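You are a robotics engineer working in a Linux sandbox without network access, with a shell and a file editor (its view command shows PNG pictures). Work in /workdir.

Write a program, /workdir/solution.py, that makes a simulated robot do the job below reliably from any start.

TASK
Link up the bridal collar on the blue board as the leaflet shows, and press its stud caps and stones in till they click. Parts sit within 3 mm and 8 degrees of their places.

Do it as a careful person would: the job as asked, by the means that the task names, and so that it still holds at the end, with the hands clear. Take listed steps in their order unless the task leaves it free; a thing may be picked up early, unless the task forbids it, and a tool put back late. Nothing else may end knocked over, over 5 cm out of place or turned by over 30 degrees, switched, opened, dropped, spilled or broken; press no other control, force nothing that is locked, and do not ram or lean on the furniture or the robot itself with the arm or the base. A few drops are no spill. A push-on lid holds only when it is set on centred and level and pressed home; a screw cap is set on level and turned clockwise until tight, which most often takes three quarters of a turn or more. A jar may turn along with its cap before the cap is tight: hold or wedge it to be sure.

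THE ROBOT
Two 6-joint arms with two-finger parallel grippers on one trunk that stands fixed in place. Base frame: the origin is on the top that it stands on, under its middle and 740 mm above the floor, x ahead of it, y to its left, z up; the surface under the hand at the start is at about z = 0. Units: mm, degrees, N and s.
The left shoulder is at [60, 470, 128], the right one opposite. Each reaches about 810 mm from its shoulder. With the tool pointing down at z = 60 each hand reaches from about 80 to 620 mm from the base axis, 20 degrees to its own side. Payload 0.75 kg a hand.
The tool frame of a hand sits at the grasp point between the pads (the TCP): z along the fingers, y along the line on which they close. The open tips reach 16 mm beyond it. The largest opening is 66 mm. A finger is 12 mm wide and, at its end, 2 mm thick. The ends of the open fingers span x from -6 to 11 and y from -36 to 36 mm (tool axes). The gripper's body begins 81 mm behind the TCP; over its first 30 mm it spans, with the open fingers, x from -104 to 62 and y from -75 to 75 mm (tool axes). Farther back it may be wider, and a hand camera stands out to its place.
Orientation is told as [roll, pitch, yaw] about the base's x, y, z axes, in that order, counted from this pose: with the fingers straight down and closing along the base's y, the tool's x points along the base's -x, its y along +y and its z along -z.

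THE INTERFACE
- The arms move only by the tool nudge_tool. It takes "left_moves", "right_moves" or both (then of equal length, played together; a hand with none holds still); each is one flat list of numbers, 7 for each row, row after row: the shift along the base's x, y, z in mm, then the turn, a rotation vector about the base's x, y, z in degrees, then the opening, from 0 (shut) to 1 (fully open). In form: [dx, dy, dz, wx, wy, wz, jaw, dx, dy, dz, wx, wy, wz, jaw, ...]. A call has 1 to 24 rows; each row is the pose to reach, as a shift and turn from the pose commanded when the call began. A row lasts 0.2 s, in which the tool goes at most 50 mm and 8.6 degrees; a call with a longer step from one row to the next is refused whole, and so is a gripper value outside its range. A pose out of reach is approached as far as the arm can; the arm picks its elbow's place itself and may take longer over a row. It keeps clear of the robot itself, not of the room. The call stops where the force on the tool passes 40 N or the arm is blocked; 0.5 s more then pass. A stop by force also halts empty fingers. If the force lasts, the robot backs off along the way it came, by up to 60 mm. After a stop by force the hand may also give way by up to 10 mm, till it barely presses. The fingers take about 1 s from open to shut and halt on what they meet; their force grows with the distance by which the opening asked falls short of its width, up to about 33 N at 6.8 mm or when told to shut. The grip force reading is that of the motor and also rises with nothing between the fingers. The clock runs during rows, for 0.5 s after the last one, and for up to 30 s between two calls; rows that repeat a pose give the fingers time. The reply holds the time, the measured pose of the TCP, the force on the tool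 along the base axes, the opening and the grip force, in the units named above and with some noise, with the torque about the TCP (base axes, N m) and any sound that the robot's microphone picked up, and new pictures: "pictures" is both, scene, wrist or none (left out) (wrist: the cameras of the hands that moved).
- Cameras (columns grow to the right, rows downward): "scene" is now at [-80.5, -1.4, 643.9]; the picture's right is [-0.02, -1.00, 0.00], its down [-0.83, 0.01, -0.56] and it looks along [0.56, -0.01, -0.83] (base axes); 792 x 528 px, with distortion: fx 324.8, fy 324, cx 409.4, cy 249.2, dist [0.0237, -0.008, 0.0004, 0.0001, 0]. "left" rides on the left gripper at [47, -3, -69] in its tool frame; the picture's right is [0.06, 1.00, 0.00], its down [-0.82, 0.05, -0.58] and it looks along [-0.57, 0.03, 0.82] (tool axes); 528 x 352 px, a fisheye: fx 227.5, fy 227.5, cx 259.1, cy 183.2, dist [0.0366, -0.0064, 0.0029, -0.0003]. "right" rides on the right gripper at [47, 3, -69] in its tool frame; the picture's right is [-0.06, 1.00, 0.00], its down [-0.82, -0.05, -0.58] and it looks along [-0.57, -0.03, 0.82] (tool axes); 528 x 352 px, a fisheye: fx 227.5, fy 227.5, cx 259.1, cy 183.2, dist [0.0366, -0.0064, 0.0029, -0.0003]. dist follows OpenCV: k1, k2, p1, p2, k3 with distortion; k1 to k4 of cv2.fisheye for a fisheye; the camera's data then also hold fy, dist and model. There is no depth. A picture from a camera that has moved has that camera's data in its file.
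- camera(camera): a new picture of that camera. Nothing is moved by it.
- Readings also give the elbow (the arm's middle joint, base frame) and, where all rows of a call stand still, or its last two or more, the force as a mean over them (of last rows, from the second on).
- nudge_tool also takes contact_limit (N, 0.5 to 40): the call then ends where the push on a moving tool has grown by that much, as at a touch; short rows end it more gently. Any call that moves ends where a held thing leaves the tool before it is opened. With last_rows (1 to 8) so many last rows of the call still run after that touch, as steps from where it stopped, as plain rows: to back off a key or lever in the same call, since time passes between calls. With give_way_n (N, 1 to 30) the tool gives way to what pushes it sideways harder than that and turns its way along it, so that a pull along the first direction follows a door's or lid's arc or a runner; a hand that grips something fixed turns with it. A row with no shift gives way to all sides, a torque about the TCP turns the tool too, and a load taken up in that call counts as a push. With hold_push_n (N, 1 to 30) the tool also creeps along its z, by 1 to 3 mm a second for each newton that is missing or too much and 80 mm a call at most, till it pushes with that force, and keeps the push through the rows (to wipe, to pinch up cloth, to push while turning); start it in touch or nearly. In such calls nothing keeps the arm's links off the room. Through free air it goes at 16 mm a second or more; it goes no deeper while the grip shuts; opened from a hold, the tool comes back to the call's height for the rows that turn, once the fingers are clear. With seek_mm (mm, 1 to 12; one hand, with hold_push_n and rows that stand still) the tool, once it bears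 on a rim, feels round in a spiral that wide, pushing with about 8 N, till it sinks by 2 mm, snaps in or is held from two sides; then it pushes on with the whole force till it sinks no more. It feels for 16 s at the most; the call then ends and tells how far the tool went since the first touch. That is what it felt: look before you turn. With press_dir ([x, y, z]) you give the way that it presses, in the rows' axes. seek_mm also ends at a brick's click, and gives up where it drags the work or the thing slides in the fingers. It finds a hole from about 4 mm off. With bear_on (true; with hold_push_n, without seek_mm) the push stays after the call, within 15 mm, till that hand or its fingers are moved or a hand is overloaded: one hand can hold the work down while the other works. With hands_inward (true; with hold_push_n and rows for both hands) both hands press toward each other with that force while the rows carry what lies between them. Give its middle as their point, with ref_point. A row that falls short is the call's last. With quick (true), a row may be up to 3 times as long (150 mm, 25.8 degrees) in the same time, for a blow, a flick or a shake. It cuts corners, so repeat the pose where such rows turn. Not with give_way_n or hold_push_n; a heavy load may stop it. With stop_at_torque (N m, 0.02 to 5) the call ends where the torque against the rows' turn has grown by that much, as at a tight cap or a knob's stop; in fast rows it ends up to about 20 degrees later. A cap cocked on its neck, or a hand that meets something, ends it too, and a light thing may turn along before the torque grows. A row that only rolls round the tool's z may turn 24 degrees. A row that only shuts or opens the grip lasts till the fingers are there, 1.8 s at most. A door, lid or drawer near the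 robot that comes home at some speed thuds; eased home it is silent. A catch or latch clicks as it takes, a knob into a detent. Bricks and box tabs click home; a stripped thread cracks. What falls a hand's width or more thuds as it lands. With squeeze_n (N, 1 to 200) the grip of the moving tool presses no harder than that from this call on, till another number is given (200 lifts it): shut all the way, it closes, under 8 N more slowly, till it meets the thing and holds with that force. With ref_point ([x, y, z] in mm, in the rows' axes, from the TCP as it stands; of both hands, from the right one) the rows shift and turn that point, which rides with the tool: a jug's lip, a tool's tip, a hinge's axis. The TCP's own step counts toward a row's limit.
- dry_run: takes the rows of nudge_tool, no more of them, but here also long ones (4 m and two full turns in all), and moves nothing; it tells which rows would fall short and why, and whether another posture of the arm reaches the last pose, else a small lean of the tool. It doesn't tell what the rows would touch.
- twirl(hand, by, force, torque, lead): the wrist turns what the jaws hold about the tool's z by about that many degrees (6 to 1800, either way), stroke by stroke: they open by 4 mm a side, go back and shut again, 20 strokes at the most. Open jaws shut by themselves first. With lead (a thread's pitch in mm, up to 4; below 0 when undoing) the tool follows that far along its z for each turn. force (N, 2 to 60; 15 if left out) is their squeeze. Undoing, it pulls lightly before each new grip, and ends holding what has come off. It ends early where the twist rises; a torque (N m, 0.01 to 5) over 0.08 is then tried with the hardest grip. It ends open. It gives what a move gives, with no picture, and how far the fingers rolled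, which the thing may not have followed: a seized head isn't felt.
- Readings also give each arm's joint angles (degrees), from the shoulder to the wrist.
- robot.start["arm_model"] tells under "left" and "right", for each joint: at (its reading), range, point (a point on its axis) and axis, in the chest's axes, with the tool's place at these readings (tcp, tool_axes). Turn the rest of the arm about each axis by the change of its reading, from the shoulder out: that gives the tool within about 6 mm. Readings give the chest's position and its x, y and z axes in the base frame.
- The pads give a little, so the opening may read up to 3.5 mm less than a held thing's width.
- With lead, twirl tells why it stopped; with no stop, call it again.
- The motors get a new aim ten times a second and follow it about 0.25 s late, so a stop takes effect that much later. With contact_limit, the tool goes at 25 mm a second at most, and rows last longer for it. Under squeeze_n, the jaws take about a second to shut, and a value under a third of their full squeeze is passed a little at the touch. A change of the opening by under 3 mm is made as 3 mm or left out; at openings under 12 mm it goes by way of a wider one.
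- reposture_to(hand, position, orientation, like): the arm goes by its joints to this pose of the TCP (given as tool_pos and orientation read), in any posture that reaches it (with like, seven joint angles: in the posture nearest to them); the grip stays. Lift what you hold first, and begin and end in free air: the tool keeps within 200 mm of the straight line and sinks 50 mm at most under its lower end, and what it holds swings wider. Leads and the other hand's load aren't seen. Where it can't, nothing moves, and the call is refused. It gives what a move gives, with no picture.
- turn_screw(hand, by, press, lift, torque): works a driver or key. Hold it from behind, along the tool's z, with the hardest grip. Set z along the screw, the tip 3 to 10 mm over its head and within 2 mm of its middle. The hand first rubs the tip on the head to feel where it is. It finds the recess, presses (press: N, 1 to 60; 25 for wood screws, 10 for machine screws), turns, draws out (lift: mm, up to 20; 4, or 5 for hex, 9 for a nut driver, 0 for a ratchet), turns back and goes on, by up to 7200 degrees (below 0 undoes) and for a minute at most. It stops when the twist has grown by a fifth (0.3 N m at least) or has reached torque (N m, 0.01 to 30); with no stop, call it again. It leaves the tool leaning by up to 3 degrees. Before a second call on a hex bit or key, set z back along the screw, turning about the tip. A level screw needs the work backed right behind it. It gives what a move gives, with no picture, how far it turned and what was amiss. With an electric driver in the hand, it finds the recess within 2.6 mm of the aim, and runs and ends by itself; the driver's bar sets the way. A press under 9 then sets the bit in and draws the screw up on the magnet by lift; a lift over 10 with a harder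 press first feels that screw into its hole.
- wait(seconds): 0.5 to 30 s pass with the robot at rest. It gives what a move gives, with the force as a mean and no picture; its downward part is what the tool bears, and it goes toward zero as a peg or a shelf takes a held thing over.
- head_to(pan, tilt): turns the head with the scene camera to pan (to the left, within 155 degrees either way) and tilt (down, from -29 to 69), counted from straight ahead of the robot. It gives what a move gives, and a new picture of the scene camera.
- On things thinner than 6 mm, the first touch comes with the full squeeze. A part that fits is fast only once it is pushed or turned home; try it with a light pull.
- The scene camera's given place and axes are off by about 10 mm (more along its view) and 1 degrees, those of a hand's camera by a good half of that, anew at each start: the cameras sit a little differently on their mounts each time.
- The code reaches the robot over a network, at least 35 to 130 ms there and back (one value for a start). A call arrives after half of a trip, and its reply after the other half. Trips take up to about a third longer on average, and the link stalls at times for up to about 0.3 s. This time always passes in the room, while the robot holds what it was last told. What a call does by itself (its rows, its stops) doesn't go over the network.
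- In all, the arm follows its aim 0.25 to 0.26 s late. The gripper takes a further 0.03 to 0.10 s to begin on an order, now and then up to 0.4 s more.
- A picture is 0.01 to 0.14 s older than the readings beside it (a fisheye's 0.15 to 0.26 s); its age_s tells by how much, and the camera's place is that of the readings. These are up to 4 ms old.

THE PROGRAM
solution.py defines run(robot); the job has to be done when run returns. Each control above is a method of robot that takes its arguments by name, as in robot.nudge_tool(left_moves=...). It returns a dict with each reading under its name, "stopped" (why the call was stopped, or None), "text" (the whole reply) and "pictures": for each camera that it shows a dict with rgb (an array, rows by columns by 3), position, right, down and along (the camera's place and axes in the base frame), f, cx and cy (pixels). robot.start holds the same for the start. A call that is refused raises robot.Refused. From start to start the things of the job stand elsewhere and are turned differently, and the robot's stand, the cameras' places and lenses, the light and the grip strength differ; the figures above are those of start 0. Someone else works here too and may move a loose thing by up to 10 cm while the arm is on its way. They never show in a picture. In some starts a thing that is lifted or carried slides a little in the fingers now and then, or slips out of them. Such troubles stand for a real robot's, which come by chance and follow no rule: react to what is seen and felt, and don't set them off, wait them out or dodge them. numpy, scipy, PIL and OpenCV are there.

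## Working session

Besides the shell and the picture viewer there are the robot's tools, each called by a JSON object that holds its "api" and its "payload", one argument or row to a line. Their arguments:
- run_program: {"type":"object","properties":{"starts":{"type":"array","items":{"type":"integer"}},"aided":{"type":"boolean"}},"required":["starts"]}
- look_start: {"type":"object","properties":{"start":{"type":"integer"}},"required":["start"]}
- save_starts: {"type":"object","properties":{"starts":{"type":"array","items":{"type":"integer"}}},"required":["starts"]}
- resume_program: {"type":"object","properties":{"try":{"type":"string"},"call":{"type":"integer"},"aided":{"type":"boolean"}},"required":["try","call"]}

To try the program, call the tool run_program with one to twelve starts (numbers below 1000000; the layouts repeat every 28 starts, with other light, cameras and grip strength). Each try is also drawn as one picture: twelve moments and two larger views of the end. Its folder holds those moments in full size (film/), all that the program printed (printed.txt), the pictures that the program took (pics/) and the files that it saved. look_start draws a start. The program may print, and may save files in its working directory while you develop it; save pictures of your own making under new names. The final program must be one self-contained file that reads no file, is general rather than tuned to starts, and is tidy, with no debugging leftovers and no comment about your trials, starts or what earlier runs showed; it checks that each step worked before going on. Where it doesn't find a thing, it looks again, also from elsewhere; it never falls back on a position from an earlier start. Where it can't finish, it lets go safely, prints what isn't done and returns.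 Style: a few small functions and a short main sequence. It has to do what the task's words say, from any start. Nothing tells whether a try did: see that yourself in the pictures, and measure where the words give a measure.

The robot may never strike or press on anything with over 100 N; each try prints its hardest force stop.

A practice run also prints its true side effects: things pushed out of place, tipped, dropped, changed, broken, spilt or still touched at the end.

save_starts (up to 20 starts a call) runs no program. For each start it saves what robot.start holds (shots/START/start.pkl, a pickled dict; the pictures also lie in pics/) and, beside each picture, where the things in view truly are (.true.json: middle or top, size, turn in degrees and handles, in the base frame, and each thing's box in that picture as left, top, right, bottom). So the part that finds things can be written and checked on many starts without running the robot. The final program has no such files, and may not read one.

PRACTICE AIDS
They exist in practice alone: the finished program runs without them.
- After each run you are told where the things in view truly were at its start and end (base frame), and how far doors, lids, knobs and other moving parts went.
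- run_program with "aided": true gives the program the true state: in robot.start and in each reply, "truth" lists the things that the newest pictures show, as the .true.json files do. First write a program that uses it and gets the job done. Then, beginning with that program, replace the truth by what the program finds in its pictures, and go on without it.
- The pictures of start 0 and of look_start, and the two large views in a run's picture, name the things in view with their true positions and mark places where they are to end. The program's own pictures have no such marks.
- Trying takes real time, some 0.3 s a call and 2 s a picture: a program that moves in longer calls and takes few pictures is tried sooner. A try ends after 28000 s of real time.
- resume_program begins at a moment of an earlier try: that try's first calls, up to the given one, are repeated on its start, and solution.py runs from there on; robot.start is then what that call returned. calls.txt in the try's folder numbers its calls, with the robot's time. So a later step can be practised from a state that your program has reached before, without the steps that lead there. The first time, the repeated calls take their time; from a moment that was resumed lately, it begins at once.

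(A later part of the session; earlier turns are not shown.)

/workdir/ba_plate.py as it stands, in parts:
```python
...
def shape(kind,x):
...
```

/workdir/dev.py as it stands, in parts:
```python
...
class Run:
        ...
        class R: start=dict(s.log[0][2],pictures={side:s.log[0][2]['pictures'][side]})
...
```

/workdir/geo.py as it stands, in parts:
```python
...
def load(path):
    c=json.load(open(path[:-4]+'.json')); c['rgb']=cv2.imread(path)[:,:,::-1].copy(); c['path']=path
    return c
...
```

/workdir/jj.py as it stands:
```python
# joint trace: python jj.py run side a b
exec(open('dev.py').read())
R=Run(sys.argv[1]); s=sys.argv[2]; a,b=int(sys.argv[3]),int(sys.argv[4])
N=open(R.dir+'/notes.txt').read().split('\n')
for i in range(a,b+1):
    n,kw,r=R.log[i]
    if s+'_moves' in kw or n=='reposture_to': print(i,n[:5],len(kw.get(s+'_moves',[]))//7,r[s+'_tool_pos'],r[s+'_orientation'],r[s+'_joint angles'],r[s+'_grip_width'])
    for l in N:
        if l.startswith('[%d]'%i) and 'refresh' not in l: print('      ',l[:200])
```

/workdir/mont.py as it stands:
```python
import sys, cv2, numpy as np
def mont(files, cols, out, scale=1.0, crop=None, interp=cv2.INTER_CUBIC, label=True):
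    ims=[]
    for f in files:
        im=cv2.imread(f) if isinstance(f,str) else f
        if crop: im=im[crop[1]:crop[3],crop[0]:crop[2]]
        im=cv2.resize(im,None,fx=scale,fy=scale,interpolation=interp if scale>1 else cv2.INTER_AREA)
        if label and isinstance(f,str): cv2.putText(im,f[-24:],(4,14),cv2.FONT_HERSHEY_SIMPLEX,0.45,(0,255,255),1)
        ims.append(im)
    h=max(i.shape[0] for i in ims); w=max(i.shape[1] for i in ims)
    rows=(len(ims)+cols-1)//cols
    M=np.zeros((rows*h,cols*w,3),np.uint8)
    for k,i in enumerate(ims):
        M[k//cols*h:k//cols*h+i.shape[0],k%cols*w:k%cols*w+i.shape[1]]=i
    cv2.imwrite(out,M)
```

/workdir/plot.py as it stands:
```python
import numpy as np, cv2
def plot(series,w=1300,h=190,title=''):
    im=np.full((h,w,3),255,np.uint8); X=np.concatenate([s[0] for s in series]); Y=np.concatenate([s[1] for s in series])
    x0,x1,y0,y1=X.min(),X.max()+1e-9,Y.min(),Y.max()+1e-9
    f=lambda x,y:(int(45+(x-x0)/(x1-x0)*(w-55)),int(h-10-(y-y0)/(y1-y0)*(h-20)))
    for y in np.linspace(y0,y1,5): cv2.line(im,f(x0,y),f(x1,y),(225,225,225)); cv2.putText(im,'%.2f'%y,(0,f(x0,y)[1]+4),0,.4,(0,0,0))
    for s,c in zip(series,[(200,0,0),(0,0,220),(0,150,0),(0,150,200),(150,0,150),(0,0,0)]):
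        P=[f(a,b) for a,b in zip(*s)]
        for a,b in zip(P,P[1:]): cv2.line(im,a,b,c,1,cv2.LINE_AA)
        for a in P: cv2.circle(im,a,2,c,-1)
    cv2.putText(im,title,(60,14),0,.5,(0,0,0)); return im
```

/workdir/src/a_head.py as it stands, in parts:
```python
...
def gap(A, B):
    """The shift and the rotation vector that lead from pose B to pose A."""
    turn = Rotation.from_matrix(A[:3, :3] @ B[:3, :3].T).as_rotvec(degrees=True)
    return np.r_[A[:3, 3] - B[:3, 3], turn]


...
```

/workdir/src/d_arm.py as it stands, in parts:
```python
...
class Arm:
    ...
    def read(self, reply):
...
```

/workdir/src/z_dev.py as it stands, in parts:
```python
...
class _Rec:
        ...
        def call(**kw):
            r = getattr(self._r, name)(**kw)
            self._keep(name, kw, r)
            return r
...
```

```bash
cd /workdir && python jj.py 022_start27 left 84 120 | cut -c1-260; python jj.py 022_start26 left 285 320 | cut -c1-260 | head -70
```

```text
       [84] loose right end plate []
85 nudge 8 [296.3, 481.4, 226.8] [2.3, 1.0, 2.2] [-0.9, -22.5, 0.0, 112.8, -2.2, 90.8, 1.3] 66.1
       [87] loose right end plate []
89 nudge 9 [301.2, 370.3, 181.9] [3.8, 26.4, -21.8] [24.4, -0.3, 0.0, 103.4, -2.6, 103.5, 1.7] 66.1
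       [90] loose right end plate []
91 nudge 8 [297.2, 484.3, 223.5] [2.3, 1.3, 2.2] [-1.5, -22.1, 0.0, 113.1, -2.3, 90.4, 0.7] 66.1
       [93] loose right end plate []
95 nudge 21 [134.0, 220.8, 180.7] [3.9, 26.6, -71.5] [75.2, -0.3, 0.0, 103.6, -2.3, 103.5, 2.7] 66.1
       [96] loose right end plate []
97 nudge 21 [296.3, 484.4, 226.2] [2.3, 1.5, 2.4] [-1.6, -22.1, 0.0, 112.6, -2.3, 91.1, 0.7] 66.1
       [99] loose right end plate []
101 nudge 24 [229.7, 51.2, 179.4] [3.8, 26.6, -70.9] [69.8, 41.7, 0.0, 39.6, -5.3, 125.1, -4.0] 66.1
       [101] REPLY t=186.1 ['left hand out of reach, approached as far as the arm can: row 19 (row 19: joint 5 at its end (1 is at the shoulder); short by 5.0 mm and 1.0 degrees)']
102 nudge 3 [186.8, 43.4, 168.1] [3.9, 28.6, -71.7] [74.6, 41.2, 0.0, 43.4, -3.0, 124.2, 0.8] 66.1
103 nudge 2 [183.6, 40.6, 178.0] [3.6, 27.1, -71.4] [74.8, 40.7, 0.0, 42.0, -2.5, 124.6, 1.6] 66.1
       [104] loose right end plate [(np.float64(0.82), 274.0, 15.0, 0.0), (np.float64(0.56), 284.0, 143.0, 0.0)]
       [104] plan right end plate right 0.45 lean 0.0 direct
105 nudge 24 [231.0, 49.3, 168.0] [3.5, 27.9, -70.3] [69.6, 43.5, 0.0, 38.9, -4.7, 125.4, -3.5] 66.1
       [105] REPLY t=189.9 ['left hand out of reach, approached as far as the arm can: row 3 (row 3: joint 5 at its end (1 is at the shoulder); short by 16.0 mm and 0.0 degrees)']
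106 nudge 1 [231.5, 49.2, 168.3] [3.5, 27.9, -70.4] [69.5, 43.6, 0.0, 38.7, -4.8, 125.5, -3.5] 66.1
107 nudge 6 [135.4, 116.5, 116.6] [20.9, 20.6, -34.6] [78.8, 23.0, 0.0, 84.4, -1.5, 101.6, 40.4] 66.1
108 nudge 5 [23.5, 159.2, 80.4] [39.1, 24.9, -4.1] [87.5, 25.6, 0.0, 94.9, 15.0, 102.5, 71.8] 66.1
109 nudge 7 [-80.1, 148.1, 81.6] [58.7, 57.0, 20.9] [89.7, 36.0, 0.0, 95.2, 48.0, 107.5, 64.6] 66.1
       [109] REPLY t=195.9 ["left hand out of reach, approached as far as the arm can: row 6 (row 6: the arm would meet the robot's body; short by 7.0 mm and 3.0 degrees)"]
110 nudge 9 [-80.5, 148.0, 81.5] [58.7, 57.2, 20.9] [89.7, 36.0, 0.0, 95.2, 48.2, 107.5, 64.4] 66.1
       [110] REPLY t=196.7 ["left hand out of reach, approached as far as the arm can: row 1 (row 1: the arm would meet the robot's body; short by 18.0 mm and 7.0 degrees)"]
111 nudge 7 [-79.2, 135.0, 84.2] [56.4, 60.9, 23.2] [88.1, 36.1, 0.0, 95.2, 51.6, 106.0, 62.5] 66.1
       [111] REPLY t=197.7 ["left hand out of reach, approached as far as the arm can: row 2 (row 2: the arm would meet the robot's body; short by 18.0 mm and 8.0 degrees)"]
112 nudge 7 [-79.2, 134.9, 84.2] [56.4, 60.9, 23.2] [88.1, 36.1, 0.0, 95.2, 51.6, 106.0, 62.5] 66.1
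       [112] REPLY t=198.4 ["left hand out of reach, approached as far as the arm can: row 1 (row 1: the arm would meet the robot's body; short by 17.0 mm and 7.0 degrees)"]
       [115] loose right end plate [(np.float64(0.98), 274.0, 16.0, 0.0)]
       [115] measure right end plate [274.14  15.54  -0.42  -0.48   0.22 -69.85] 0.98
       [115] plan right end plate right 0.54 lean 0.49 direct
285 nudge 21 [147.8, 737.5, 187.7] [-0.5, 22.9, 72.2] [-72.2, 1.0, 0.0, 99.6, 0.5, 102.4, 0.1] 66.0
       [286] loose stud cap []
287 nudge 20 [323.2, 473.8, 225.7] [0.2, -0.9, -2.4] [-0.7, -18.7, 0.0, 109.8, -0.1, 88.0, -3.1] 66.0
       [289] loose stud cap []
291 nudge 8 [324.5, 588.9, 181.5] [-0.5, 23.8, 22.7] [-24.1, 3.3, 0.0, 98.2, 0.0, 102.3, -1.3] 66.0
       [292] loose stud cap []
293 nudge 8 [321.6, 472.8, 230.3] [0.4, -1.4, -2.6] [-0.4, -19.4, 0.0, 109.5, -0.3, 88.5, -3.0] 66.0
       [295] loose stud cap []
297 nudge 8 [321.4, 354.0, 183.2] [-0.4, 24.1, -27.6] [24.5, 2.7, 0.0, 98.7, -0.9, 102.7, -3.1] 66.0
       [298] loose stud cap []
299 nudge 8 [321.5, 473.7, 227.9] [0.2, -0.9, -2.3] [-0.7, -19.0, 0.0, 109.7, -0.2, 88.5, -3.0] 66.0
       [301] loose stud cap []
303 nudge 21 [144.5, 209.9, 179.9] [-0.5, 24.0, -77.5] [73.0, 0.4, 0.0, 102.1, -1.4, 101.4, -4.5] 66.0
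       [304] loose stud cap []
305 nudge 21 [322.8, 473.1, 227.5] [0.3, -1.1, -2.7] [-0.5, -18.9, 0.0, 109.7, -0.2, 88.2, -3.2] 66.0
       [307] loose stud cap [(np.float32(1.22), 298.0, -87.0, 16.0)]
       [307] plan stud cap right 0.02 lean 0.0 direct
       [309] loose stud cap []
311 nudge 23 [192.7, 24.7, 178.3] [-0.5, 24.2, -77.4] [73.8, 44.4, 0.0, 34.2, -1.2, 125.6, -4.1] 66.0
       [312] loose stud cap []
313 nudge 22 [324.9, 471.7, 229.1] [0.2, -1.4, -2.5] [-0.3, -18.7, 0.0, 109.2, -0.1, 88.2, -2.9] 66.0
       [315] loose stud cap []
317 nudge 16 [333.7, 97.9, 181.2] [-0.5, 24.1, -57.6] [54.1, 43.3, 0.0, 35.7, -1.2, 125.2, -3.9] 66.0
       [318] loose stud cap [(np.float32(1.32), 308.0, -74.0, 16.0)]
       [318] plan stud cap right 0.2 lean 0.0 direct
319 nudge 15 [323.6, 472.8, 233.6] [0.3, -1.4, -2.5] [-0.4, -19.0, 0.0, 108.5, -0.3, 89.1, -3.0] 66.0
```

```bash
cd /workdir && grep -v refresh runs/022_start27/notes.txt | awk -F'[][]' '$2>=66 && $2<=84' | cut -c1-200; echo; grep -v refresh runs/022_start26/notes.txt | awk -F'[][]' '$2>=258 && $2<=284' | cut -c1-200; echo;  grep -v refresh runs/022_start5/notes.txt | awk -F'[][]' '$2>=368 && $2<=450' | cut -c1-200; echo; grep -v refresh runs/022_start21/notes.txt | awk -F'[][]' '$2>=300 && $2<=310 || $2>=118 && $2<=136' | cut -c1-200
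```

```text
[67] land [0. 0.] [ 0.31  0.43  2.7   0.11  0.17 -0.26] [1.3 1.3 3.2]
[71] measure pendant plate [ 282.04 -192.08   16.98    0.59   -0.63  -90.41] 1.0
[71] board in [-0.37 -0.11  0.11 -0.04  0.04  0.06] 0.99
[71] laid pendant [ 0.26  0.32  0.98 -0.03 -0.77 -0.32]
[74] loose right end plate []
[75] loose right end plate []
[76] loose right end plate []
[78] loose right end plate []
[81] loose right end plate []
[84] loose right end plate []

[261] loose stud cap [(np.float32(1.49), 411.0, -390.0, 0.0)]
[261] measure stud cap [ 410.62 -390.26    0.      0.      0.      0.  ] 0.92
[261] plan stud cap right 3.59 lean 0.0 direct
[264] measure stud cap [ 410.68 -390.65    0.      0.      0.      0.  ] 0.95
[266] at grasp [-0.1   0.62  0.11 -0.05 -0.05  0.13]
[267] in hand stud cap [ 0.08 -0.19  0.03  0.    0.    0.  ] 1.0 11.5
[270] in hand stud cap [-0.08  0.05  0.01 -0.    0.    0.  ] 1.0 11.5
[272] REPLY t=424.7 ['stopped in row 1 (right hand): the held thing left the tool; the commanded pose is now the measured one']
[272] TROUBLE the right arm was stopped: stopped in row 1 (right hand): the held thing left the tool; the commanded pose is now the measured one
[277] plan stud cap right 66.8 lean 0.0 direct
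[280] loose stud cap []
[282] loose stud cap []
[283] loose stud cap []
[284] loose stud cap []

[368] loose red stone [(np.float32(0.82), 393.0, -141.0, 0.0)]
[368] measure red stone [ 395.08 -143.06    0.      0.      0.      0.  ] 1.0
[368] plan red stone right 11.87 lean 20.0 direct
[375] measure red stone [ 396.41 -143.14    0.      0.      0.      0.  ] 1.0
[377] at grasp [-1.38 -2.02  0.05 -0.19  0.13 -0.29]
[378] in hand red stone [ 1.99 -0.   -0.68  0.    0.   -0.  ] 1.0 19.9
[382] in hand red stone [-0.08 -0.03  0.03  0.    0.   -0.  ] 0.6 19.9
[387] in hand red stone [ 0.19  0.07 -0.01  0.   -0.    0.  ] 0.78 19.9
[389] land [0. 0.] [ 0.85  0.64  4.25  0.46 -0.09 -0.17] [ 1.7  1.2 11.4]
[390] land [0. 0.] [ 0.87  0.78  4.16  0.59 -0.13  0.1 ] [ 0.  -2.4  9. ]
[392] land [-0.25 -0.25] [-0.44 -0.66  4.5   0.14  0.06 -0.27] [-0.5 -0.5  7. ]
[393] land [-0.25 -0.25] [-0.32 -0.22  4.51  0.27  0.02 -0.  ] [-3.4 -7.7  4.7]
[395] land [ 0.5  -0.75] [ 1.93 -2.63  4.5   0.33 -0.3   0.3 ] [ 0.5 -3.7  9.7]
[396] land [ 0.5  -0.75] [ 2.75  1.33  4.7   0.77 -0.24 -0.17] [-4.  -9.8  3.4]
[398] land [ 0.5  -0.75] [ 0.3  -1.46  4.48  0.18 -0.05  0.2 ] [ 0.8 -2.7  8.3]
[399] land [ 0.5  -0.75] [ 0.87  0.91  4.07  0.67 -0.08 -0.  ] [-2.5 -7.6  6.2]
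[401] land [ 0.5 -1. ] [ 0.73 -2.09  4.38  0.1  -0.09 -0.  ] [ 1.6 -1.3 10.6]
[402] land [ 0.5 -1. ] [ 1.12  0.48  4.27  0.56 -0.25 -0.13] [-2.7 -9.2  4.7]
[404] land [ 0.25 -1.  ] [ 0.71 -0.18  4.    0.11 -0.08 -0.2 ] [ 1.5 -0.1  9.6]
[405] land [ 0.25 -1.  ] [ 0.28  0.79  3.15  0.61  0.22 -0.2 ] [ 1.6  3.6 10.9]
[409] bear 4 [ 0.78  2.04  5.2   0.7  -0.35 -0.08] [-0.5 -3.5  9.6] 0
[410] TROUBLE the red stone has not clicked in
[415] plan red stone left 63.82 lean 0.0 direct
[417] loose red stone []
[419] loose red stone []
[420] loose red stone []
[421] loose red stone []
[423] loose red stone []
[426] loose red stone []
[429] loose red stone []
[432] loose red stone []
[435] loose red stone []
[438] loose red stone []
[441] loose red stone []
[444] loose red stone []
[446] REPLY t=733.7 ['left hand out of reach, approached as far as the arm can: row 19 (row 19: joint 5 at its end (1 is at the shoulder); short by 5.0 mm and 0.0 degrees)']
[450] loose red stone []

[119] land [0. 0.] [-0.19  0.44  0.8   0.21 -0.07  0.18] [0.1 1.5 7.2]
[123] measure right end plate [ 310.91 -156.1    17.27   -0.68    0.94  -25.88] 0.9
[123] board in [-0.    0.34  0.16  0.02 -0.   -0.02] 0.99
[123] laid right end [-0.41  0.21  1.27 -0.45  1.06  0.  ]
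[125] loose left end plate [(np.float64(0.77), 570.0, 196.0, 0.0), (np.float64(0.56), 84.0, -45.0, 0.0)]
[125] plan left end plate left 11.44 lean 10.0 direct
[128] loose left end plate [(np.float64(0.81), 570.0, 195.0, 0.0)]
[128] measure left end plate [569.99 194.57   0.64   0.04  -2.42  49.01] 0.87
[128] plan left end plate left 11.2 lean 10.63 direct
[130] measure left end plate [569.99 194.57   0.64   0.04  -2.42  49.01] 0.0
[130] TROUBLE the left end plate is no longer there
[136] plan left end plate left 11.46 lean 10.0 direct
[302] bear 4 [ 1.29 -0.17  1.71  0.27 -0.29  0.05] [-0.1 -0.8 10.2] 0
[303]   t=473.9 ['heard: snap']
[303] bear 11 [ 1.12  0.19  0.71  0.2  -0.37  0.05] [ 2.3  1.8 17.5] 1
[306] loose stud cap [(np.float32(0.81), 508.0, -354.0, 0.0)]
[306] plan stud cap right 82.87 lean 35.0 relay
[309] loose stud cap [(np.float32(1.13), 508.0, -356.0, 0.0)]
[309] measure stud cap [ 509.48 -354.83    0.      0.      0.      0.  ] 0.98
[309] plan stud cap right 82.93 lean 35.0 relay
[309] plan stud cap right 82.93 lean 35.0 relay
```

```bash
cd /workdir && cat > pic.py <<'EOF'
# python pic.py out cols scale run:call[:crop x,y,half] ...
exec(open('dev.py').read())
ims=[];RS={}
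for a in sys.argv[4:]:
    p=a.split(':'); R=RS.get(p[0]) or RS.setdefault(p[0],Run(p[0])); im=cv2.imread(R.file[int(p[1])])
    if len(p)>2:
        x,y,h=map(int,p[2].split(',')); im=cv2.resize(im[max(y-h,0):y+h,max(x-h*3//2,0):x+h*3//2],(528,352),interpolation=cv2.INTER_CUBIC)
    elif im.shape[1]>528: im=cv2.resize(im,(528,352),interpolation=cv2.INTER_AREA)
    cv2.putText(im,a,(3,13),0,.45,(0,255,255)); ims.append(im)
mont(ims,int(sys.argv[2]),sys.argv[1],float(sys.argv[3]))
EOF
python pic.py v/a.png 3 1 022_start27:74:420,230,110 022_start26:270 022_start26:280 022_start26:282:480,220,80 022_start26:309 022_start21:306:560,170,110 022_start21:309 022_start21:130 022_start21:128
```

```text
(no output)
```

View /workdir/v/a.png

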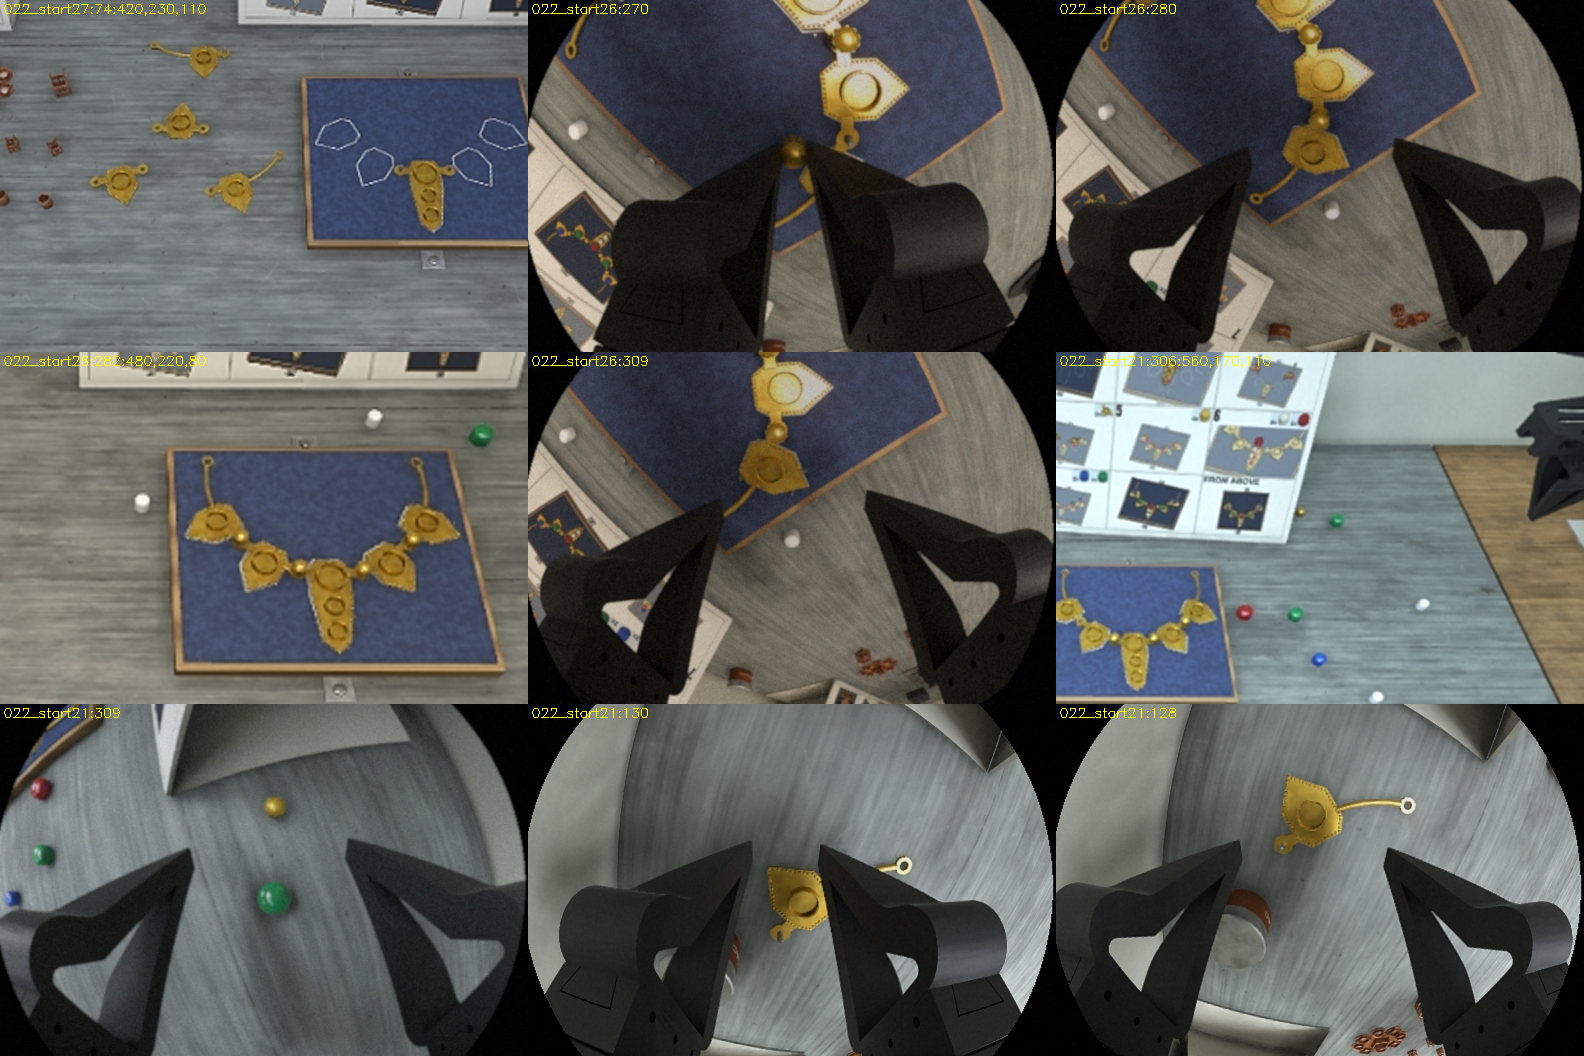

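```bash
cd /workdir && cat > /tmp/a.py <<'EOF'
exec(open('dev.py').read())
R=Run('022_start27')
for f in R.fits:
    if f['calls'][0]==74: print(f['shape'],gap(f['start'],np.eye(4))[[0,1,2,5]],gap(f['T'],f['start']),round(f['share'],2))
for i in (21,27,5,0):
  for c in ('scene','left','right'):
    for t in json.load(open(f'shots/{i}/pics/000_{c}.true.json'))['things']:
        if 'plate' not in t['name'] and 'cab' not in t['name'] and 'cap' not in t['name']: print(i,c,t)
EOF
python /tmp/a.py | cut -c1-250
```

```text
right end plate [ 254. -196.    0.  -90.] [-0.05  0.55 -1.22  0.12  0.11  3.02] 0.23
right end plate [ 292. -196.    0.  -90.] [-0.91  0.22  3.25 -0.69 -0.29  0.2 ] 0.46
right end plate [ 246. -192.   16.  -90.] [ 0.22  0.5  -1.09  0.26  0.22  0.66] 0.19
right end plate [ 282. -192.   16.  -90.] [ 0.28  0.44  1.69 -0.29 -0.15 -0.14] 0.5
```

```bash
cd /workdir && python pic.py v/a.png 3 1 022_start5:368 022_start5:375 022_start5:378 022_start5:382 022_start5:387 022_start5:417
```

```text
(no output)
```

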